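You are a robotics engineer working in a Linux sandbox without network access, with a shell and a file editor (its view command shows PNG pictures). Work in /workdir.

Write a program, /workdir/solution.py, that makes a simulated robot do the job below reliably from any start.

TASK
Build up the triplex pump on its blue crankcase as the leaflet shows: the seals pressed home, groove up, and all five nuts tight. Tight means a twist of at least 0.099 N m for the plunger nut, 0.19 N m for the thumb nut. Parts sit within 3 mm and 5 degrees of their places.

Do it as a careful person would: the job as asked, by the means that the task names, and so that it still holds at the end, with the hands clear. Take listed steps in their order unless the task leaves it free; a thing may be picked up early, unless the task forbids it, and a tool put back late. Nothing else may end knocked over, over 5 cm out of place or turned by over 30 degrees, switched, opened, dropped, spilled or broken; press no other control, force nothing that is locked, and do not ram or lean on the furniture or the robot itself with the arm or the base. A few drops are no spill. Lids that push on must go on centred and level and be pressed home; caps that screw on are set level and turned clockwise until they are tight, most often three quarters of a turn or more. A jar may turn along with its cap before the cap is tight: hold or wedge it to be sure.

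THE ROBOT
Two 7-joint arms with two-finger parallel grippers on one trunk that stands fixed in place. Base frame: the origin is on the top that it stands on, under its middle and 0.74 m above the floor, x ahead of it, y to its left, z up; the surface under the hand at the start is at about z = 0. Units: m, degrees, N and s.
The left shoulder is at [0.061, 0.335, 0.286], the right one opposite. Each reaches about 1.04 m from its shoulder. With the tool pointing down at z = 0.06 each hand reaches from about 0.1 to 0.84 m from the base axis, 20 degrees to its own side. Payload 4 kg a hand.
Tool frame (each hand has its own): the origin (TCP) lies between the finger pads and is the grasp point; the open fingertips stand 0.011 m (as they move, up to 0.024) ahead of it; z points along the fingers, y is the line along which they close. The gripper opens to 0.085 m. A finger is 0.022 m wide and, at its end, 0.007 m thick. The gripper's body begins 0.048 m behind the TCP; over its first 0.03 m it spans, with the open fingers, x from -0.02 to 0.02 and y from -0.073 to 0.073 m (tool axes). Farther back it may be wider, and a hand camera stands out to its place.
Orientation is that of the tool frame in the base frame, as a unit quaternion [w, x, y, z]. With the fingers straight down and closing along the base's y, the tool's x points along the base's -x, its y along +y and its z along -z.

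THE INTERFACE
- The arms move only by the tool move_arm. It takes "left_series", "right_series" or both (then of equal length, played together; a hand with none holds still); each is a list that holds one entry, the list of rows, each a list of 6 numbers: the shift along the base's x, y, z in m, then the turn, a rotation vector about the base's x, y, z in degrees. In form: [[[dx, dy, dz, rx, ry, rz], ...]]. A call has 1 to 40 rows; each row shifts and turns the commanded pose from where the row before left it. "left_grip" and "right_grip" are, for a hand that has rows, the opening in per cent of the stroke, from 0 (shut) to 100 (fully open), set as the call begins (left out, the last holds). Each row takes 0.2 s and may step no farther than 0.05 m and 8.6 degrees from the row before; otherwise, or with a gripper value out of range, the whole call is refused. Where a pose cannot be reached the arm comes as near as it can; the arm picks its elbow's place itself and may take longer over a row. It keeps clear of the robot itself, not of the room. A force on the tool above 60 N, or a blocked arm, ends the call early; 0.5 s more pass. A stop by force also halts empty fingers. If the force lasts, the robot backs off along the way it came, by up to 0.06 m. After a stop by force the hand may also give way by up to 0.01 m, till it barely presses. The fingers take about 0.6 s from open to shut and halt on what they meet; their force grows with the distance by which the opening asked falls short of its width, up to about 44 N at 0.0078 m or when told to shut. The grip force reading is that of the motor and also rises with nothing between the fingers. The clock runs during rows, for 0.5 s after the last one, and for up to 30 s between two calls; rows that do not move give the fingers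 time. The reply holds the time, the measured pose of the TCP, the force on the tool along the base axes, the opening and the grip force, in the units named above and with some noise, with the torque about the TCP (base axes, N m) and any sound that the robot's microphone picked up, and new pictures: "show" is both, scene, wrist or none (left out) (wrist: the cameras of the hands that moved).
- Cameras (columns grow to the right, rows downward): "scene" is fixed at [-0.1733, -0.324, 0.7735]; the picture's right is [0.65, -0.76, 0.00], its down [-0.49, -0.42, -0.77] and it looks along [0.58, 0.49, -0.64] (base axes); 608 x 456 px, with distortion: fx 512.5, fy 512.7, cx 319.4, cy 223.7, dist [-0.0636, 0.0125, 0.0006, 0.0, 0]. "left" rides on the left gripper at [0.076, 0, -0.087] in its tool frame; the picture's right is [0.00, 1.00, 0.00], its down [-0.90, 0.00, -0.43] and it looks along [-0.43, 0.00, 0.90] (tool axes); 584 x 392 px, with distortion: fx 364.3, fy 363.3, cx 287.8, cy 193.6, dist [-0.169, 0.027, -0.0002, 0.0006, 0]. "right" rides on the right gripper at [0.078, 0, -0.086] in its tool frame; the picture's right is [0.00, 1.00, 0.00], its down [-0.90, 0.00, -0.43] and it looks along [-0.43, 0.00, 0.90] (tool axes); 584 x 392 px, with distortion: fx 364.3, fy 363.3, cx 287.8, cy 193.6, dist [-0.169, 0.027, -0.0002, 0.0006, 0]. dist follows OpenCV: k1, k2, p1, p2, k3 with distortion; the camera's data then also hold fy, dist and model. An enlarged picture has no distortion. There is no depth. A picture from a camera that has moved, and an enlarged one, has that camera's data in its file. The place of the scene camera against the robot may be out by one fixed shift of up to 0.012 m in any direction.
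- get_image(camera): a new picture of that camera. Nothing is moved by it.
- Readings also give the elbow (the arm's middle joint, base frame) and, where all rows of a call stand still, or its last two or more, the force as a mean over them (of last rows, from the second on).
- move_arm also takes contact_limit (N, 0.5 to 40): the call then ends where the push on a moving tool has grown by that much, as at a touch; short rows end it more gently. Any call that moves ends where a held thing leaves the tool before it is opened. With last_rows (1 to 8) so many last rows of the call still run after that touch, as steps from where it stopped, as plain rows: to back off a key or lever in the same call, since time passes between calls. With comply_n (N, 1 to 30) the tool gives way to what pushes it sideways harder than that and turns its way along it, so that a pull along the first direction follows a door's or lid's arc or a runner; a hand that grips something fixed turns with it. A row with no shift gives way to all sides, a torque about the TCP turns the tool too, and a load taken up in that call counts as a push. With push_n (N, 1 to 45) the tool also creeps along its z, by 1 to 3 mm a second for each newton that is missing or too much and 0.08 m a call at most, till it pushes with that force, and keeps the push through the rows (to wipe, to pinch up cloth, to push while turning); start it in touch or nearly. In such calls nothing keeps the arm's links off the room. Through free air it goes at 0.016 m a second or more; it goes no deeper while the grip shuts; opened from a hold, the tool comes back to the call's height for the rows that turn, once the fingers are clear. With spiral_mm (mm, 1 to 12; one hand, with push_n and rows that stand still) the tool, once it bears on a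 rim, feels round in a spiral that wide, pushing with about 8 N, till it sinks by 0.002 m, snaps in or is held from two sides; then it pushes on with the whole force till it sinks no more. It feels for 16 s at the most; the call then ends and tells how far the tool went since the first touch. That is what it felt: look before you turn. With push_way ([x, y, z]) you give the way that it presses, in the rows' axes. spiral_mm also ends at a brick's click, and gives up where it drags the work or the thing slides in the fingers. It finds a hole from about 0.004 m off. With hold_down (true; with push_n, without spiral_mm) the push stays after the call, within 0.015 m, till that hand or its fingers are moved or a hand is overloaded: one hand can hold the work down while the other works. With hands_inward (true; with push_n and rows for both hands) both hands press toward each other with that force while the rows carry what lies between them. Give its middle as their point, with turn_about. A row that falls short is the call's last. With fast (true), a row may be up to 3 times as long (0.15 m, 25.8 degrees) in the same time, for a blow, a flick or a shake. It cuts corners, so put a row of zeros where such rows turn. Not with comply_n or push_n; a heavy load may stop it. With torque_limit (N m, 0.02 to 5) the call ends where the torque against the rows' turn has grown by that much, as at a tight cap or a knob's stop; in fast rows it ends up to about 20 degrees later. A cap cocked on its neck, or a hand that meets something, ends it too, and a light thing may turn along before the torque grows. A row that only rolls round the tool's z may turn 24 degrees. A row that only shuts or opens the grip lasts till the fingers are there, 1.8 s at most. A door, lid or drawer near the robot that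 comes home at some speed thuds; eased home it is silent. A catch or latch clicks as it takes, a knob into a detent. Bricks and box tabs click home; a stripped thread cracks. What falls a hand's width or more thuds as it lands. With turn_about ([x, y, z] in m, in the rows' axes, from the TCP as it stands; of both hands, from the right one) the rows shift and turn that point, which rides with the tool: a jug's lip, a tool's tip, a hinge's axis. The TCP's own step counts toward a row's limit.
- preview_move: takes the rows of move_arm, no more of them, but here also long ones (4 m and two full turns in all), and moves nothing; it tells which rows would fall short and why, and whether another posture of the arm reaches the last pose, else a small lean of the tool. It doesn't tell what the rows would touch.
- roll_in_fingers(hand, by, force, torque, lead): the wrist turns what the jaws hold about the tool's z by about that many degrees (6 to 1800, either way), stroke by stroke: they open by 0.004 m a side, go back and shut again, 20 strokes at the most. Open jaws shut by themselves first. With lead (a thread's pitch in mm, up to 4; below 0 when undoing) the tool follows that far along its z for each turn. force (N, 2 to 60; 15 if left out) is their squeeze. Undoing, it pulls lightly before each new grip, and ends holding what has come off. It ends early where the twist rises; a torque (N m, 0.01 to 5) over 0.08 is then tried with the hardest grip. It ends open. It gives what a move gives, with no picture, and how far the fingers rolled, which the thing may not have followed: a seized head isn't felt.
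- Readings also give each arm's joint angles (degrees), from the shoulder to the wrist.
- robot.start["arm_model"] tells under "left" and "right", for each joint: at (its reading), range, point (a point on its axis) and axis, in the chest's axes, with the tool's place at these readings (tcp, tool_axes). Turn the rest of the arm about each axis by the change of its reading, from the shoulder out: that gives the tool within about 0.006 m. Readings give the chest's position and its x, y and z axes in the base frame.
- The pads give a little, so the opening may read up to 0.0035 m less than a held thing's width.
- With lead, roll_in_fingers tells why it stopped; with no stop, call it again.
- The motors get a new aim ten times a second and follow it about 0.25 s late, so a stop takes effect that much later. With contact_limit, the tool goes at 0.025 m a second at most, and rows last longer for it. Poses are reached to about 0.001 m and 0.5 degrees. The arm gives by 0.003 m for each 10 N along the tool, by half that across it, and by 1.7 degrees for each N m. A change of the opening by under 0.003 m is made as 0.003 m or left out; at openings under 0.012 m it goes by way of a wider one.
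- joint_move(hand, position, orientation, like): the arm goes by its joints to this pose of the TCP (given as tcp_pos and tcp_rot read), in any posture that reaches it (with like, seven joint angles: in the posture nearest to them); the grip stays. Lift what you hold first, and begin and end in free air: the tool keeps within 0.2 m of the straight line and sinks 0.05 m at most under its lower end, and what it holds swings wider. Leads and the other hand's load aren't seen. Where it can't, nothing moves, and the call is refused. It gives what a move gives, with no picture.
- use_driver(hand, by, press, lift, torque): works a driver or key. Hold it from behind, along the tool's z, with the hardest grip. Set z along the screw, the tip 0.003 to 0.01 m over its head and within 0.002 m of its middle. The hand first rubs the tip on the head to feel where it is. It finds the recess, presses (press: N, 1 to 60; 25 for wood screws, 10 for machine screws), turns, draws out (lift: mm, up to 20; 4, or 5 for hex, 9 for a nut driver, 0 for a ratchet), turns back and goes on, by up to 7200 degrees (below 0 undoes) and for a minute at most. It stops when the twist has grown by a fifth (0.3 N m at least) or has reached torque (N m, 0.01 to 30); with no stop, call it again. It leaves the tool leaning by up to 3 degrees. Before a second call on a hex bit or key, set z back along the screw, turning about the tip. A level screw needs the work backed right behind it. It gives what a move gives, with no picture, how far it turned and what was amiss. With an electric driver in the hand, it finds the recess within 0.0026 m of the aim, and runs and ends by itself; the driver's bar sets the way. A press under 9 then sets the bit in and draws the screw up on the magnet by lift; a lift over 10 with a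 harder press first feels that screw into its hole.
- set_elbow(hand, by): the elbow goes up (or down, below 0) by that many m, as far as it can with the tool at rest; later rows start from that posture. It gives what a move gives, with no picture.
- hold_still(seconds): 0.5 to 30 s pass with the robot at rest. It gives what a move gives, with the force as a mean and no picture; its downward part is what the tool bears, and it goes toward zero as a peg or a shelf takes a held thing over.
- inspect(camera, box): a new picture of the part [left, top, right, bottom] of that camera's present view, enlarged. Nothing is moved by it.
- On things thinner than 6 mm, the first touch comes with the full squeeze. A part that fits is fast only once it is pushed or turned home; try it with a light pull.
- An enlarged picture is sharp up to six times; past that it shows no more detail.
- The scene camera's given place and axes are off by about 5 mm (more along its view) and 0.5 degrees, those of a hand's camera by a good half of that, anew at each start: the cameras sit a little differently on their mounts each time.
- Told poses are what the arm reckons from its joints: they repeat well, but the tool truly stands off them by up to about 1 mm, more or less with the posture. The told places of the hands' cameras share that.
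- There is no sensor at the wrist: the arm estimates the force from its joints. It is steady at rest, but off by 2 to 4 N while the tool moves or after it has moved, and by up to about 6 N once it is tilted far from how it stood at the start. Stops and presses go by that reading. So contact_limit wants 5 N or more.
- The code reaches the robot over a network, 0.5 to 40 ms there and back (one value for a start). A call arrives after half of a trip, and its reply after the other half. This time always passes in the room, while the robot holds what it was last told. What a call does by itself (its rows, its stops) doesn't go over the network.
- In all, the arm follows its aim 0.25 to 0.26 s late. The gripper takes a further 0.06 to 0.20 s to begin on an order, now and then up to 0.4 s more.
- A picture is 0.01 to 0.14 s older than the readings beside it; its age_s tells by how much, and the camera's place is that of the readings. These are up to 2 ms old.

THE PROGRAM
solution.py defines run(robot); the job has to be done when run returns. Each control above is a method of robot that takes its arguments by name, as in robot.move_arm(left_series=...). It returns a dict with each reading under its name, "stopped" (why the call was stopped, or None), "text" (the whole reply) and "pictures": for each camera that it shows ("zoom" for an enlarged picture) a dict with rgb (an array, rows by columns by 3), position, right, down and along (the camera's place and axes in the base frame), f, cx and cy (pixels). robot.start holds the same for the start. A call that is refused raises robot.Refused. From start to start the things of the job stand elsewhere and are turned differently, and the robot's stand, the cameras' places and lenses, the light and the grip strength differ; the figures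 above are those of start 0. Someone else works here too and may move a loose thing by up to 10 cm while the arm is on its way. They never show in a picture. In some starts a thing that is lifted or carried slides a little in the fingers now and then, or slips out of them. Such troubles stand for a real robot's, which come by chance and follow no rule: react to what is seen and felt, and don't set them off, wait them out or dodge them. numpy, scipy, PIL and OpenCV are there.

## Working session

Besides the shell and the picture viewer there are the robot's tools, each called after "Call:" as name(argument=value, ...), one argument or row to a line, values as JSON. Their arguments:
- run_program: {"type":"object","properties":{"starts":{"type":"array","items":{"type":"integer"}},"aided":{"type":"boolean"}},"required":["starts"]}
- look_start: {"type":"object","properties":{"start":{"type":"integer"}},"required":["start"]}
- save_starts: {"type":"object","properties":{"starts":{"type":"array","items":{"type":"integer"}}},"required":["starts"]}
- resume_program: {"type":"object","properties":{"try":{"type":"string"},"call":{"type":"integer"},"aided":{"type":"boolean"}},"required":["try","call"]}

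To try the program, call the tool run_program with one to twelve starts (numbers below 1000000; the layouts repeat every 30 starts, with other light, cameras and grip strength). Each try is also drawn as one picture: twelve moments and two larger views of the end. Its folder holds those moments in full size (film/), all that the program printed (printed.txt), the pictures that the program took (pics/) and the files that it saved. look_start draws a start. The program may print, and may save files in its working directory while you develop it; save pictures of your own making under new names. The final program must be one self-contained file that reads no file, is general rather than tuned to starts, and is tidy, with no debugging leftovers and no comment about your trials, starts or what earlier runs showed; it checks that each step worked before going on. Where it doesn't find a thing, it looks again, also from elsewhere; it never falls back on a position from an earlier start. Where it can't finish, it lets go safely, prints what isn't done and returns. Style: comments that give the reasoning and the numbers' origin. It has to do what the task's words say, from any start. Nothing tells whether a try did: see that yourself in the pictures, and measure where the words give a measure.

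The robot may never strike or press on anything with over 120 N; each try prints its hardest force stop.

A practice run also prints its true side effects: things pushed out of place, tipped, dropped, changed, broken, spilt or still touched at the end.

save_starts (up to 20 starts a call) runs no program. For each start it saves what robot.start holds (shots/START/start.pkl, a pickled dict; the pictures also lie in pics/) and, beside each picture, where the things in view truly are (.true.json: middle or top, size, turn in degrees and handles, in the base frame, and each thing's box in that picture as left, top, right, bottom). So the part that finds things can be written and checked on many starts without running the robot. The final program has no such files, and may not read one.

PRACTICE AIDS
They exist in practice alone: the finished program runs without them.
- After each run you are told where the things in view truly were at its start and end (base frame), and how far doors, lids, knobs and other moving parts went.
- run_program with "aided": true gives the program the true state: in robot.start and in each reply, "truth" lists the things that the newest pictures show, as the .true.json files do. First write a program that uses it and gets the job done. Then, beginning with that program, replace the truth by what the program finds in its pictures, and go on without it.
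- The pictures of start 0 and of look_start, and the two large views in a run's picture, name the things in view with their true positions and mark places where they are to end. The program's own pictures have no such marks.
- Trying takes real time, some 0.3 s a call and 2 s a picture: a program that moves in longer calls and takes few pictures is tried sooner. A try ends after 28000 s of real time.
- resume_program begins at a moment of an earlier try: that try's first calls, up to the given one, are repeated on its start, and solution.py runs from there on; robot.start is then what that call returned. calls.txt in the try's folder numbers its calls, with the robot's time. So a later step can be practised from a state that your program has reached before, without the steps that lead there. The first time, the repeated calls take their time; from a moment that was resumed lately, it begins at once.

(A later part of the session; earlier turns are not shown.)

```bash
cd /workdir && cp keep/final2.py solution.py; cut -c1-170 runs/037_start154/debug.txt
```

```text
Setback: no manifold is found where it can be gripped.
   #1 move_ r1 t1492.4 p[ 0.6199 -0.5424  0.2504] F[ 0.4  1.2 -0.4] Tz-0.03 w0.0851 q[-18  53  20  35 -19 103 -17] 
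   #2 move_ r10 t1495.1 p[ 0.5806 -0.504   0.3092] F[-2.3  2.  -0.6] Tz-0.17 w0.0851 q[ 18  19  37  95   5  44 -33] 
   #4 move_ r19 t1500.2 p[ 0.4797 -0.6418  0.3091] F[ 0.7 -0.9  1.4] Tz0.05 w0.0851 q[-64  39 -24  61 -14  90 104] 
   #6 move_ r12 t1503.6 p[ 0.6718 -0.4515  0.3094] F[ 0.4 -1.  -0.6] Tz0.04 w0.0851 q[-35  44 -23  52 -14  81  80] 
   #8 move_ r18 t1508.3 p[ 0.2184 -0.4981  0.3098] F[ 2.  -0.8  0.3] Tz0.15 w0.0851 q[-97  11 -20 109 -22  92 142] 
   #10 move_ r18 t1512.9 p[ 0.4864 -0.1911  0.3095] F[ 0.5  0.  -0.4] Tz-0.04 w0.0851 q[-27  15 -43  96  -5  59  48] 
   #12 move_ r15 t1516.9 p[ 0.1763 -0.0097  0.3104] F[0.2 1.3 0.8] Tz-0.14 w0.0851 q[ 32  18 -50  92  10  86 -23] 
   #14 move_ r9 t1519.7 p[0.2748 0.0207 0.3104] F[ 0.3  0.  -0.3] Tz-0.15 w0.0851 q[ 12   4 -48 107   3  51  -1] 
Setback: no manifold is found where it can be gripped.
   #16 move_ r1 t1521.0 p[0.2747 0.0208 0.3104] F[ 0.3  0.  -0.3] Tz-0.16 w0.0851 q[ 12   4 -48 107   3  51  -1] 
   #17 move_ r13 t1524.3 p[ 0.3036 -0.0276  0.3094] F[0.  0.1 0.7] Tz0.03 w0.0851 q[-22  22 -68 102 -10  63  81] 
   #19 move_ r20 t1529.4 p[ 0.4331 -0.2576  0.3592] F[-0.6  2.3 -0.6] Tz0.04 w0.0851 q[-21  13 -40  86   8  85  -8] 
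   #20 joint r t1531.9 p[ 0.4328 -0.2577  0.3597] F[-0.4  1.7 -0.1] Tz-0.16 w0.0851 q[10  9  0 87  0 84  0] 
   #21 move_ r23 t1537.0 p[ 0.3235 -0.006   0.3097] F[-0.1  1.4 -0.5] Tz0.05 w0.0851 q[ 14  26 -27  83 -17  84 113] 
   #23 move_ r11 t1540.3 p[ 0.1925 -0.1973  0.3095] F[-0.6  1.  -0.6] Tz0.04 w0.0851 q[-10  10 -27 111 -16  95 150] 
   #25 move_ r13 t1543.9 p[ 0.4884 -0.1914  0.31  ] F[-0.3  0.8 -0.6] Tz0.01 w0.0851 q[ -1  32 -19  67  -4  96 134] 
   #27 move_ r15 t1547.9 p[ 0.2894 -0.4555  0.3094] F[ 2.4  0.4 -1. ] Tz0.21 w0.0851 q[-46  13   0  99 -14  94 153] 
   #29 move_ r14 t1551.8 p[ 0.6003 -0.3458  0.3102] F[-1.1  0.  -0.3] Tz-0.13 w0.0851 q[ -9  34 -14  61   8  87 146] 
   #31 move_ r40 t1561.0 p[ 0.5157 -0.5831  0.3093] F[-0.4  1.6  0.3] Tz-0.04 w0.0851 q[   1   45   56   54  -18  101 -106] 
   #32 move_ r5 t1562.5 p[ 0.5084 -0.5933  0.3098] F[ 0.   1.8 -0.3] Tz0.02 w0.0851 q[  -4   49   57   48  -22  108 -118] 
Setback: no manifold is found where it can be gripped.
   #34 move_ r1 t1563.7 p[ 0.5084 -0.5933  0.3098] F[ 0.1  1.8 -0.4] Tz0.01 w0.0851 q[  -4   49   57   48  -22  108 -118] 
   #35 move_ r28 t1569.9 p[ 0.4326 -0.2578  0.3608] F[-0.3  0.8 -0.6] Tz-0.07 w0.0851 q[29  9 22 87 -3 84  4] 
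   #36 joint r t1571.7 p[ 0.4328 -0.2582  0.3594] F[-0.5  1.3 -0.5] Tz-0.18 w0.0851 q[13  9  3 87  0 84  1] 
   #37 move_ r28 t1577.8 p[ 0.5088 -0.5921  0.3093] F[-0.6  1.9 -1. ] Tz0.16 w0.0851 q[  -9   45   37   48   -9  106 -126] 
   #39 move_ r13 t1581.4 p[ 0.5218 -0.54    0.3098] F[-2.7  2.4 -0.1] Tz0.11 w0.0851 q[ 11  30  30  77  16  77 -93] 
   #41 move_ r12 t1584.9 p[ 0.6991 -0.3475  0.3095] F[-2.4  2.3 -0.4] Tz0.09 w0.0851 q[ 17  55  25  27  10 102 -90] 
   #43 move_ r15 t1589.2 p[ 0.2892 -0.3488  0.3097] F[-1.   3.  -0.7] Tz0.05 w0.0851 q[  49    1   25  113   22   86 -135] 
   #45 move_ r12 t1592.7 p[ 0.4875 -0.1889  0.3099] F[-1.7  3.2 -0.1] Tz0.0 w0.0851 q[  42   30   24   71    5   93 -125] 
   #47 move_ r40 t1601.8 p[ 0.1379 -0.1535  0.31  ] F[-0.5  1.9 -0.6] Tz0.12 w0.0851 q[157 -40  74 112   9  90 104] 
   #48 move_ r3 t1602.8 p[ 0.1381 -0.1536  0.3099] F[-0.5  2.  -0.4] Tz0.13 w0.0851 q[156 -40  74 112   9  90 104] 
   #50 set_e r t1605.5 p[ 0.138  -0.1546  0.3097] F[-0.7  1.6 -0.2] Tz0.11 w0.0851 q[148 -11  97 112  -7  90 142] 
   #51 move_ r29 t1611.8 p[ 0.4336 -0.2569  0.3603] F[-1.   2.  -0.5] Tz-0.09 w0.0851 q[ 58  13  61  88 -11  85  14] 
   #52 joint r t1615.3 p[ 0.4333 -0.2576  0.3594] F[ 0.1  2.2 -1.2] Tz-0.12 w0.0851 q[11  9  0 87  0 84  0] 
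   #53 move_ r17 t1619.4 p[0.2615 0.0754 0.3091] F[-1.5  1.6 -0.3] Tz-0.03 w0.0851 q[  90   42   37   58   -1  107 -132] 
Setback: no manifold is found where it can be gripped.
   #55 move_ r1 t1620.5 p[0.2616 0.0753 0.3094] F[-1.5  1.7 -0.4] Tz-0.03 w0.0851 q[  90   42   37   58   -1  107 -132] 
   #56 move_ r7 t1622.5 p[0.2333 0.1234 0.3094] F[-1.6  1.7  0.5] Tz-0.08 w0.0851 q[  94   44   33   53    2  107 -125] 
   #58 move_ r13 t1626.2 p[0.2204 0.0223 0.3098] F[0.  1.5 0.2] Tz-0.16 w0.0851 q[109   9  23 105  29  68 -97] 
   #60 move_ r11 t1629.4 p[ 0.2678 -0.1687  0.3101] F[-0.8  2.4  0. ] Tz0.16 w0.0851 q[ 78  -1  47 108  -5  81 -30] 
   #62 move_ r11 t1632.6 p[ 0.4867 -0.1904  0.3102] F[-2.3  1.6  0.2] Tz-0.16 w0.0851 q[ 71  12  53 101   2  56 -35] 
   #64 move_ r11 t1635.9 p[ 0.3878 -0.4015  0.3106] F[-0.7  1.3 -0.4] Tz-0.1 w0.0851 q[ 39   5  57 103  -5  75  19] 
   #66 move_ r9 t1638.7 p[ 0.4333 -0.2579  0.3591] F[ 0.2  1.9 -0.9] Tz-0.07 w0.0851 q[51 11 51 88 -9 85 11] 
   #67 joint r t1641.8 p[ 0.4335 -0.2576  0.3599] F[-0.3  1.4 -1.7] Tz-0.02 w0.0851 q[12  9  1 86  0 84  0] 
   #68 move_ r12 t1644.7 p[ 0.6433 -0.4035  0.3103] F[-1.2  1.4  0.8] Tz-0.22 w0.0851 q[ -6  19   6  90 -11  42  17] 
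   #70 move_ r12 t1648.2 p[ 0.4524 -0.5934  0.3102] F[-0.2  2.1 -0.8] Tz-0.44 w0.0851 q[-42   9   8 104 -30  50  65] 
Setback: no manifold is found where it can be gripped.
   #72 move_ r1 t1649.4 p[ 0.4524 -0.5934  0.3103] F[-0.3  2.2 -0.9] Tz-0.45 w0.0851 q[-42   9   8 104 -30  50  65] 
   #73 move_ r7 t1651.4 p[ 0.3983 -0.6076  0.3102] F[0.1 1.  0.5] Tz-0.25 w0.0851 q[-59  11   0 102 -33  63  89] 
   #75 move_ r15 t1655.5 p[ 0.507  -0.5952  0.3103] F[ 0.   0.4 -0.7] Tz0.06 w0.0851 q[-45  40 -12  52  -9 100 124] 
   #77 move_ r12 t1659.0 p[ 0.2746 -0.4569  0.3099] F[ 2.2 -0.4  0.1] Tz0.12 w0.0851 q[-63   9 -13 104 -16  91 144] 
   #79 move_ r15 t1663.1 p[ 0.6841 -0.456   0.3098] F[ 0.6 -0.8 -0.2] Tz-0.03 w0.0851 q[-29  53 -13  31 -20  99  93] 
   #81 move_ r13 t1666.9 p[ 0.4874 -0.2458  0.3102] F[ 2.6 -0.4 -0.2] Tz0.19 w0.0851 q[-25  21 -22  90 -23  74 102] 
   #83 move_ r18 t1671.5 p[0.0841 0.0147 0.3096] F[-0.8  3.1  1.4] Tz-0.14 w0.0851 q[ 55  18 -42  91  11  86  -8] 
   #85 move_ r10 t1674.8 p[0.276  0.0204 0.3103] F[0.1 1.7 0.1] Tz-0.02 w0.0851 q[ -1  13 -56 101  -6  59  54] 
Setback: no manifold is found where it can be gripped.
   #87 move_ r1 t1676.0 p[0.2759 0.0204 0.3103] F[0.1 1.8 0.2] Tz-0.01 w0.0851 q[ -1  13 -56 101  -6  59  54] 
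   #88 move_ r18 t1680.1 p[ 0.4324 -0.2577  0.3592] F[-0.2  1.7 -0.5] Tz-0.07 w0.0851 q[-10  11 -26  86   5  84  -5] 
   #89 joint r t1682.1 p[ 0.4331 -0.2581  0.36  ] F[-0.8  1.5  0.2] Tz-0.09 w0.0851 q[ 8  9 -4 86  1 84  0] 
   #90 move_ r20 t1686.6 p[ 0.3038 -0.0273  0.3103] F[ 1.2  0.1 -0.7] Tz-0.03 w0.0851 q[ 14  11 -16 102 -29  70 101] 
   #92 move_ r15 t1690.6 p[0.2767 0.0227 0.3105] F[-1.3  1.3 -0.5] Tz-0.02 w0.0851 q[ 32  30 -31  74   0  94 134] 
   #94 move_ r11 t1693.9 p[ 0.1371 -0.1542  0.3103] F[-0.5  3.1 -1.2] Tz0.23 w0.0851 q[ 13   5 -32 110 -12  92 152] 
   #96 move_ r16 t1698.1 p[ 0.4882 -0.1916  0.3102] F[-1.   1.4 -0.8] Tz0.06 w0.0851 q[  4  34 -16  63  -2 100 147] 
   #98 move_ r40 t1707.1 p[ 0.314  -0.363   0.3099] F[-0.5  2.7 -1.2] Tz0.06 w0.0851 q[-115  -42  -82  100  -12   92  -97] 
   #99 move_ r3 t1708.2 p[ 0.3139 -0.363   0.3099] F[-1.3  3.1 -1.1] Tz0.09 w0.0851 q[-115  -42  -82  100  -12   92  -97] 
   #101 set_e r t1712.6 p[ 0.3135 -0.3634  0.3098] F[-0.9  3.4 -1. ] Tz0.13 w0.0851 q[-168  -11 -175  102   17   92 -145] 
   #102 move_ r24 t1717.9 p[ 0.4336 -0.2569  0.3593] F[-0.5  0.5  0. ] Tz-0.1 w0.0851 q[-142  -12 -141   86   -7   85   11] 
   #103 joint r t1725.3 p[ 0.4326 -0.258   0.3602] F[-0.6  0.9  0.9] Tz-0.12 w0.0851 q[ 7  9 -4 87  0 84  0] 
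   #104 move_ r27 t1731.2 p[ 0.589  -0.4326  0.3094] F[-0.4  2.2  1.1] Tz-0.1 w0.0851 q[   7   35   36   62  -19   88 -141] 
   #106 move_ r10 t1734.5 p[ 0.5085 -0.5936  0.3096] F[-0.2  1.6  0.2] Tz0.12 w0.0851 q[  -9   45   38   47  -10  106 -126] 
Setback: no manifold is found where it can be gripped.
   #108 move_ r1 t1735.7 p[ 0.5085 -0.5937  0.3096] F[-0.3  1.6  0.3] Tz0.13 w0.0851 q[  -9   45   38   47  -10  106 -126] 
   #109 move_ r6 t1737.5 p[ 0.5094 -0.5937  0.3096] F[-1.   3.   0.6] Tz0.25 w0.0851 q[  -9   45   38   47  -10  106 -126] 
   #111 move_ r19 t1742.4 p[ 0.48   -0.5457  0.3099] F[-1.6  2.3 -0.4] Tz-0.16 w0.0851 q[  7   9  24 105  24  47 -58] 
   #113 move_ r12 t1745.9 p[ 0.6704 -0.3553  0.3093] F[-2.1  2.   0.3] Tz-0.12 w0.0851 q[ 21  34  19  67  18  69 -72] 
   #115 move_ r15 t1750.1 p[ 0.2753 -0.2905  0.3103] F[-1.5  2.1 -0.5] Tz0.08 w0.0851 q[  63    6   17  114   25   91 -142] 
   #117 move_ r11 t1753.4 p[ 0.4596 -0.1429  0.3094] F[-1.8  1.7  0.4] Tz-0.18 w0.0851 q[  54   22   14   87   25   79 -108] 
   #119 move_ r37 t1761.9 p[ 0.1375 -0.1542  0.3098] F[-0.3  2.2  0.3] Tz0.16 w0.0851 q[163 -51  66 112  15  93  89] 
   #121 set_e r t1765.1 p[ 0.1374 -0.1542  0.3099] F[-0.1  1.8 -1.6] Tz0.17 w0.0851 q[149 -10  98 112  -8  91 144] 
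   #122 move_ r29 t1771.5 p[ 0.4333 -0.2581  0.3604] F[-0.4  1.7 -0.8] Tz-0.07 w0.0851 q[ 58  13  61  88 -11  86  14] 
   #123 joint r t1774.9 p[ 0.4331 -0.2577  0.3603] F[-0.8  1.4 -0.4] Tz-0.05 w0.0851 q[12  9  1 86  0 85  0] 
   #124 move_ r15 t1778.8 p[0.2473 0.0701 0.3099] F[-2.   2.3 -0.3] Tz-0.02 w0.0851 q[ 100   38   42   67    1   99 -120] 
Setback: no manifold is found where it can be gripped.
   #126 move_ r1 t1780.0 p[0.2474 0.07   0.31  ] F[-2.   2.3 -0.3] Tz-0.02 w0.0851 q[  99   38   42   67    1   99 -120] 
   #127 move_ r7 t1782.0 p[0.2197 0.1179 0.3096] F[-1.6  2.3  0.9] Tz-0.04 w0.0851 q[  99   44   41   55   -2  106 -123] 
   #129 move_ r17 t1786.4 p[0.2742 0.0213 0.3099] F[ 0.7  1.5 -0.2] Tz-0.06 w0.0851 q[ 95   3  29 107  13  55 -42] 
   #131 move_ r9 t1789.3 p[ 0.2431 -0.0766  0.3102] F[-0.6  2.2 -0.2] Tz0.12 w0.0851 q[ 83   9  38  99  -8  84 -13] 
   #133 move_ r12 t1792.8 p[ 0.4867 -0.1913  0.3099] F[0.4 0.2 0.9] Tz0.01 w0.0851 q[ 58   8  50 104 -16  53  29] 
   #135 move_ r18 t1797.5 p[ 0.2187 -0.4988  0.3095] F[ 1.7 -0.7  0.4] Tz0.21 w0.0851 q[ 39 -28  98 111  -8  84 118] 
   #137 set_e r t1799.8 p[ 0.2188 -0.4988  0.3096] F[1.5 0.6 0.6] Tz0.11 w0.0851 q[ 54 -14 129 111 -18  90 138] 
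   #138 move_ r15 t1803.3 p[ 0.4333 -0.2575  0.3595] F[0.4 1.8 0.1] Tz-0.03 w0.0851 q[ 61  51 119  88 -47 114  58] 
   #139 joint r t1809.3 p[ 0.4333 -0.2576  0.36  ] F[-0.2  1.5 -0.1] Tz-0.01 w0.0851 q[13  9  3 86  0 84  1] 
   #140 move_ r12 t1812.2 p[ 0.6507 -0.431   0.3108] F[ 0.1  1.2 -0.5] Tz-0.2 w0.0851 q[-23  27  -2  79 -26  58  62] 
   #142 move_ r12 t1815.8 p[ 0.4595 -0.6208  0.3103] F[0.7 1.4 1.1] Tz-0.15 w0.0851 q[-54  22   0  87 -32  72  94] 
Setback: no manifold is found where it can be gripped.
   #144 move_ r1 t1817.0 p[ 0.4596 -0.6208  0.3104] F[0.7 1.5 1.1] Tz-0.17 w0.0851 q[-54  22   0  87 -32  72  94] 
   #145 move_ r7 t1819.0 p[ 0.4063 -0.6351  0.3105] F[1.6 1.8 0. ] Tz-0.12 w0.0851 q[-57  14   4  97 -33  65  90] 
   #147 move_ r17 t1823.4 p[ 0.5074 -0.5942  0.3098] F[0.6 1.2 0.3] Tz-0.01 w0.0851 q[-42  43 -11  46  -6 106 137] 
   #149 move_ r11 t1826.7 p[ 0.2889 -0.4553  0.3102] F[ 2.1  0.5 -0.1] Tz0.14 w0.0851 q[-57  13 -14  99 -12  94 150] 
   #151 move_ r15 t1830.7 p[ 0.6185 -0.3226  0.3097] F[-1.7  1.  -1. ] Tz-0.01 w0.0851 q[ -8  37 -20  56  12  89 127] 
   #153 move_ r9 t1833.7 p[ 0.5265 -0.2298  0.3102] F[1.2 0.2 0. ] Tz0.15 w0.0851 q[-13  41 -28  57  -7 102 124] 
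   #155 move_ r14 t1837.5 p[ 0.1924 -0.1973  0.3099] F[-0.3  1.9  0.1] Tz0.23 w0.0851 q[-21  12 -41 110 -15  94 147] 
   #157 move_ r10 t1840.5 p[ 0.3147 -0.0164  0.3099] F[-0.4  0.4  0.2] Tz0.0 w0.0851 q[  2  21 -38  93 -18  75 102] 
Setback: no manifold is found where it can be gripped.
   #159 move_ r1 t1841.7 p[ 0.3147 -0.0164  0.3099] F[-0.5  0.4  0.2] Tz0.0 w0.0851 q[  2  21 -38  93 -18  75 102] 
   #160 move_ r7 t1843.7 p[ 0.3422 -0.0642  0.3097] F[1.  1.5 0.6] Tz0.11 w0.0851 q[ -7  16 -34  99 -22  72 101] 
   #162 move_ r15 t1847.7 p[0.277  0.0226 0.3096] F[-1.1  1.7 -0.5] Tz0.05 w0.0851 q[ 24  34 -47  74   8  94 126] 
   #164 move_ r40 t1856.8 p[ 0.4808 -0.1751  0.3104] F[-2.5  3.  -0.5] Tz-0.01 w0.0851 q[  32   29    4   70   12   94 -133] 
   #165 move_ r5 t1858.3 p[ 0.487  -0.1896  0.31  ] F[-2.2  3.2 -0.1] Tz0.04 w0.0851 q[  30   32    8   66    8   98 -142] 
   #167 move_ r26 t1864.6 p[ 0.7151 -0.2712  0.14  ] F[0.7 0.1 1.4] Tz-0.06 w0.0851 q[-32  56 -55  80  34  40  25] 
   #171 set_e r t1868.4 p[ 0.7148 -0.2706  0.1399] F[ 0.8 -0.3  0.2] Tz0.03 w0.0851 q[-10  44  -9  81 -27  38  69] 
   #172 move_ r25 t1873.9 p[ 0.1373 -0.1545  0.3102] F[-0.2  3.4 -0.8] Tz0.25 w0.0851 q[ -6   8 -55 109 -10  91 147] 
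   #174 move_ r29 t1880.7 p[ 0.4329 -0.2584  0.3594] F[-1.3  3.3  0. ] Tz-0.03 w0.0851 q[-23  13 -43  85   9  85  -9] 
   #175 joint r t1883.3 p[ 0.4331 -0.2576  0.3601] F[-1.1  1.2 -0.8] Tz-0.07 w0.0851 q[10  9 -1 86  0 85  0] 
   #176 move_ r24 t1888.6 p[ 0.3136 -0.3627  0.3108] F[-2.   4.1 -1. ] Tz0.36 w0.0851 q[  12   11    1  102   16   93 -149] 
   #178 move_ r14 t1892.6 p[ 0.6987 -0.3475  0.31  ] F[-3.2  3.2 -0.2] Tz0.13 w0.0851 q[ 12  54   0  27  30 103 -96] 
   #180 move_ r12 t1896.2 p[ 0.534  -0.5458  0.3106] F[-1.   3.1 -0.8] Tz0.16 w0.0851 q[  -6   36    4   63   25   92 -111] 
Setback: no manifold is found where it can be gripped.
   #182 move_ r1 t1897.4 p[ 0.5341 -0.5457  0.3106] F[-1.   3.2 -0.8] Tz0.16 w0.0851 q[  -6   36    4   63   25   92 -111] 
   #183 move_ r7 t1899.4 p[ 0.5725 -0.5068  0.3102] F[-1.3  2.  -0.4] Tz0.15 w0.0851 q[  -4   48    7   41   20  109 -121] 
   #185 move_ r19 t1904.2 p[ 0.5071 -0.593   0.3103] F[ 0.   2.5 -0.1] Tz-0.2 w0.0851 q[-55  18 -33  90  14  54 -11] 
   #187 move_ r12 t1907.7 p[ 0.6503 -0.3756  0.3098] F[-1.3  1.5  1.1] Tz-0.22 w0.0851 q[-14  25 -26  85  37  53 -56] 
   #189 move_ r12 t1911.2 p[ 0.3735 -0.4588  0.3099] F[0.  1.6 0.2] Tz-0.03 w0.0851 q[-47   6 -27 100   3  74 -11] 
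   #191 move_ r13 t1914.9 p[ 0.4866 -0.19    0.3098] F[-0.7  1.1  0.4] Tz-0.14 w0.0851 q[ -1  16 -40  95  31  67 -78] 
   #193 move_ r11 t1918.2 p[ 0.3469 -0.239   0.3104] F[-0.8  3.1  0.5] Tz0.24 w0.0851 q[-26  19 -47  93   2  90 -37] 
   #195 move_ r14 t1922.2 p[0.2271 0.0497 0.31  ] F[0.3 1.4 0.5] Tz-0.25 w0.0851 q[  62   27  -37   85   39   94 -133] 
Setback: no manifold is found where it can be gripped.
Traceback (most recent call last):
  File "solution.py", line 1825, in run
    try: _run(spy)
         ~~~~^^^^^
  File "solution.py", line 1845, in _run
    job.fit(SEATS[12], 1); job.finish(); _say('done')
    ~~~~~~~^^^^^^^^^^^^^^
  File "solution.py", line 1766, in fit
    raise trouble
  File "solution.py", line 1757, in fit
    self.put_on(seat, high)
    ~~~~~~~~~~~^^^^^^^^^^^^
  File "solution.py", line 1715, in put_on
    self.fetch(seat)
    ~~~~~~~~~~^^^^^^
  File "solution.py", line 1650, in fetch
    self.pick(seat.kind)
    ~~~~~~~~~^^^^^^^^^^^
  File "solution.py", line 1484, in pick
    guess, planned = self.approach(kind)
                     ~~~~~~~~~~~~~^^^^^^
  File "solution.py", line 1478, in approach
    raise Trouble(f"no {kind.name} is found where it can be gripped")
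<run_path>.Trouble: no manifold is found where it can be gripped

real 294 from 18:36:36
```

```bash
cd /workdir; ls; ls src keep dev; cmp solution.py keep/final2.py && echo same; wc -l src/*.py keep/final2.py
```

```text
build.sh
dev
keep
pics
runs
shots
sol.py
solution.py
src
src_dbg
start0
states
view
dev:
base.py
data.py
e.py
edit.py
exp1.py
exp2.py
exp3.py
exp4.py
exp5.py
exp6.py
exp7.py
exp8.py
geo.py
harness.py
kin_test.py
m1.py
m2.py
m3.py
m4.py
m5.py
m6.py
m7.py
m8.py
mont.py
q.py
q2.py
q3.py
q4.py
replay.py
show.py
st154.py
sum.py
t1.py
t10.py
t11.py
t12.py
t13.py
t14.py
t15.py
t16.py
t17.py
t18.py
t19.py
t2.py
t20.py
t21.py
t22.py
t23.py
t24.py
t25.py
t26.py
t27.py
t28.py
t29.py
t3.py
t30.py
t31.py
t32.py
t33.py
t34.py
t35.py
t36.py
t37.py
t38.py
t39.py
t4.py
t40.py
t41.py
t42.py
t43.py
t44.py
t45.py
t5.py
t6.py
t7.py
t8.py
t9.py
unused.py

keep:
final1.py
final2.py
src_final2

src:
10_base.py
20_view.py
25_edges.py
30_case.py
40_parts.py
45_shape.py
50_space.py
60_arm.py
65_grip.py
70_work.py
80_job.py
same
   152 src/10_base.py
    73 src/20_view.py
    96 src/25_edges.py
    82 src/30_case.py
   198 src/40_parts.py
   123 src/45_shape.py
   199 src/50_space.py
   176 src/60_arm.py
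   166 src/65_grip.py
   311 src/70_work.py
   216 src/80_job.py
  1718 keep/final2.py
  3510 total
```

```bash
cd /workdir; cat build.sh; cat dev/harness.py; cat dev/st154.py; cat dev/exp8.py; cat dev/e.py
```

```text
#!/bin/bash
cd /workdir; cat src/[0-9]*.py > sol.py; cat sol.py $1 > solution.py; python3 -c "import ast;ast.parse(open('solution.py').read())"


# ---- development harness (not part of the final program)
import pickle as _pickle, time as _time, traceback as _tb
np.set_printoptions(precision=4, suppress=True, linewidth=200)
_run = run
_say = print; _out = open('debug.txt', 'w')
def print(*a, **k):
    _say(*a, file=_out, flush=True)
class _Spy:
    def __init__(s, robot):
        s._r = robot; s.start = robot.start; s.Refused = robot.Refused; s.log = []; s.t = 0
        s.log.append(('start', {}, s._slim(robot.start)))
    def _slim(s, o):
        o = dict(o); o['pictures'] = {c: {k: v for k, v in p.items() if k != 'rgb'} for c, p in o.get('pictures', {}).items()}
        return o
    def __getattr__(s, name):
        def call(**k):
            t0 = _time.time()
            try: o = getattr(s._r, name)(**k)
            except s.Refused as e:
                print('   REFUSED', name, e); raise
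            s.log.append((name, k, s._slim(o)))
            h = k.get('hand') or ('left' if 'left_series' in k else 'right')
            if h + '_tcp_pos' in o and name not in ('get_image', 'inspect'):
                ex = [x for x in o['text'].split('\n') if not x.startswith(('left', 'right', 'chest', 't:', 'stopped', 'truth'))]
                n = len(k[h + '_series'][0]) if name == 'move_arm' else ''
                print(f"   #{len(s.log)-1} {name[:5]} {h[0]}{n} t{o['t']} p{np.array(o[h+'_tcp_pos'])} F{np.array(o[h+'_contact_force'])} Tz{o[h+'_ft_torque'][2]} w{o[h+'_width']} q{np.round(o[h+'_joint angles']).astype(int)}", (o['stopped'] or '')[:110], *ex)
            return o
        return call
def run(robot):
    spy = _Spy(robot); t0 = _time.time(); globals()['SPY'] = spy
    try: _run(spy)
    except Exception: print(_tb.format_exc()); _say(_tb.format_exc()[-300:])
    finally:
        _pickle.dump(spy.log, open('log.pkl', 'wb')); print('real', round(_time.time() - t0), 'from', _time.strftime('%H:%M:%S', _time.gmtime(t0)))

def setup(robot):
    job = Job(robot)
    job.main, job.spare = job.spare, job.main
    job.arm = job.main
    job.set_case(Frame([0.41630823923379884, -0.261053010233728, -9.05731862401818e-06], 134.87361851661407))
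    job.arm.mount = np.array([-0.0005067609734412166, -0.0020734589322006784, 0.006825849460586191, 0.004527858582577813, 0.0003583842694753995, 0.00023920786508825604])
    job.bench.known = np.unpackbits(np.frombuffer(bytes.fromhex("0000000000000000000000000000000000000000000000c00000000000000000007c0000000000000000003f8000000000000000001ff00ffff000000000000ffe1ffffc000000000007fffefffe000000000003fffc3fff000000000001fffe00ff800000000000ffff0001c000000000007fffffc00000000000003fffffffe000000000003ffffffff000000000001ffffffff800000000000ffff3ff7f000000000007fff0001ff80000000003fff8000fffc000000007fffe0007fffe0000000ffffffc03fffff000000ffffffe01ffffffc0001fffffff00fdfffffc003fffffff807efffffe007fffffffc03f7fffff00ffffffffe01fbfffff81fffffffff00fdfffffc3fffffffff807e7ffffe3ffffffffbc03f3fffff1ffffffffc001fbfffff8ffffffffe000fffffffc7ffffffff7807ffffffe3fffffffffc03fffffff1fffffffffe01fffffff8fffffffffffffffffffc7ffffffff87ffffffffe3ffffffffc3fffffffff1ffffffffe1fffffffff8fffffffff07ffffffffc7ffffffff03ffffffffe3ffffffff81fffffffff1ffffffffe0fffffffff8fffffffff07ffffffffc7ffffffff03ffffffffe3ffffffffc1fffffffff1ffffffffe1fffffffff8fffffffff0fffffffffc7ffffffff03ffffffffe3ffffffff81fffffffff1ffffffffe1fffffffff8fffffffff0fffffffffc7ffffffffffffffc00003ffffffffffffffe00001fffffffffffffff00000fffffffffffffff800007ffffffffffffffc00003ffffffffffffffe00001fffffffffffffff00000fffffffffffffff800007ffffffffffffffc00003ffffffffffffffe00001fffffffffffffff00000fffffffffffffff800007ffffffffffffffc00003ffffffffffffffe00001fffffffffffffff00000fffffffffffffff800007ffffffffffffffc00003ffffffffffffffe00001fffffffffffffff00000fffffffffffffff800007ffffffffffffffc00003ffffffffffffffe00001fffffffffffffff00000fffffffffffffff800007ffffffffffffffc00003ffffffffffffffe00001fffffffffffffff00000fffffffffffffff800007ffffffffffffffc00003ffffffffffffffe00001fffffffffffffff00000fffffffffffffff800007ffffffffffffffc00003ffffffffffffffe00001ffffffffffdffff00000fffffffffffffff800037ffffffffffffffc0001fffffffffffffffe0000ffffffffffffffff00007fffffffffffffff80003fffffffffffffffc0001fffffffffffffffe00003fffffffffffffff00000fffffffffffffffff0007fffeffffffffffff8003fffefffffffffffff001fffffffffffffffff800ffffffffffffffffff007fffffffffffffffffe03ffffffffffffffffff91ffffffffffffffffffd8fffffffffffffffffffc7ffffffffffffffffffe3fffffffffffffffffff1fffffffffffffffffff8fffffffffffffffffffc7fffffffffffffffff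fe1fffffffffffffffffff0fffffffffffffffffff83ffffffffffffffffffc1ffffffffffffffffffe07fffffffffffdffffff01fffffffffffdffffff80ffffffffffffffffffc03fffffffffffffffffe01ffffffffffffffffff007fffffffffffffffff807fffffffdfffffffffc03fffffffe7ffffffffe003fffffff3fffffffff001fffffffbfffffffff8007ffffffbfffffffffc003ffffff9fffffffffe000ffffff8ffffffffff0007fffef81fffffffff8001ffff001fffffffffc000ffff001fffffffffe0003fff001ffffffffff0001fff001ffffffffff80007fe000ffffe1ffffc0003fe0007fffc01fffe0001ff0003fffc3e3fff00007f0003fff83fc3ff80003f8001fff03ff03fc0000fc000fff03ffc07e00007f0007fe01ffe00f00001f8003fe01fff00080000fe001fe00fff800000003fcc0fc007ffc00000001ffe07c001ffe0000"), np.uint8))[:11340].reshape((140, 81)) > 0
    job.bench.others = job.bench.other_things()
    job.along, job.across = (job.easier_yaw(job.case.yaw + turn) for turn in (0, 90))
    for seat in SEATS[:12]: job.bench.build_on(job.part_at(seat))
    job.bench.kinds = {s.kind for s in SEATS[12:]}
    return job

def _run(robot):
    job = setup(robot)
    job.fit(SEATS[12], 1); job.finish(); _say('done')
from edit import edit
edit('50_space.py',
 (('def hand_boxes(opening):','def slab('),
'''def hand_boxes(opening):
    """The hand's outline as boxes in the tool frame, with y folded to one side. Each row holds
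    the least and greatest x, y and z."""
    half, tip, wrist = opening / 2, fingertip(opening), -WRIST_TO_TCP - 0.05
    return np.array([[-0.011, 0.011, half, half + 0.007, wrist, tip],            # fingertip
                     [-0.011, 0.011, half, half + 0.013, wrist, tip - 0.007],    # finger
                     [-0.018, 0.018, -1.0, half + 0.040, wrist, tip - 0.044],    # links
                     [-0.021, 0.021, -1.0, 0.074, wrist, -0.047],                # palm
                     [-0.039, 0.039, -1.0, 0.074, wrist, -0.077],                # body
                     [-0.055, 0.100, -1.0, 0.020, wrist, -0.082],                # camera and plug
                     [-0.050, 0.080, -1.0, 0.050, wrist, -0.135]])               # wrist module


def clearance(pose, boxes, points):
    """Least distance between the hand and any of the points; zero where they touch."""
    x, y, z = ((points - pose.p) @ pose.R).T
    near = (np.abs(x) < 0.2) & (np.abs(y) < 0.2) & (z > boxes[:, 4].min())
    gaps = [np.maximum(boxes[:, 2 * k] - values[near, None], values[near, None] - boxes[:, 2 * k + 1])
            for k, values in enumerate((x, np.abs(y), z))]
    return float(np.sqrt(sum(np.maximum(gap, 0) ** 2 for gap in gaps).min(initial=0.01)))


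'''),
 ('"""Points on top of whatever covers the cells that are not known. Small things lie flat,\n        under 0.04 m. A wide one is taken for a leaflet, whose board rises away from the robot\n        twice as fast as it recedes, up to 0.27 m."""',
  '"""Points on the top and sides of whatever covers the cells that are not known. Small things\n        lie flat, under 0.04 m. A wide one is taken for a leaflet, whose board rises away from the\n        robot twice as fast as it recedes, up to 0.27 m."""'),
 ('''        return (self.cells + heights[..., None] * up(1))[heights > 0]
''','''        sides = wide > cv2.erode(wide, np.ones((3, 3)))
        return np.vstack([(self.cells + heights[..., None] * up(1))[heights > 0]]
                         + [self.cells[sides & (heights > z)] + up(z) for z in np.arange(0.04, 0.27, 0.04)])
'''))
edit('65_grip.py',
 ('[low[0], high[0], -1.0, high[1], high[2]]','[low[0], high[0], -1.0, high[1], low[2], high[2]]'),
 (('    """The jaws cannot span','    def __init__(self, kind, centre, lean):\n        super'),
'''    """The jaws cannot span the manifold's length. So a toppled one is pinched by its middle plug,
    with the fingers' edges flat on the head, and turned up. The wrist manages 70 degrees, which
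    leaves it well inside the 33 from which it settles on its foot. That needs the camera to end
    on top: held the other way round, the manifold is just moved."""

'''),
 ('(-80.0, UPRIGHT)','(-70.0, UPRIGHT)'))
edit('70_work.py',
 ('cKDTree(points[points[:, 2] < 0.15, :2])','cKDTree(points[:, :2])'),
 ('range(-160, 181, 20)','range(-170, 181, 10)'))
```

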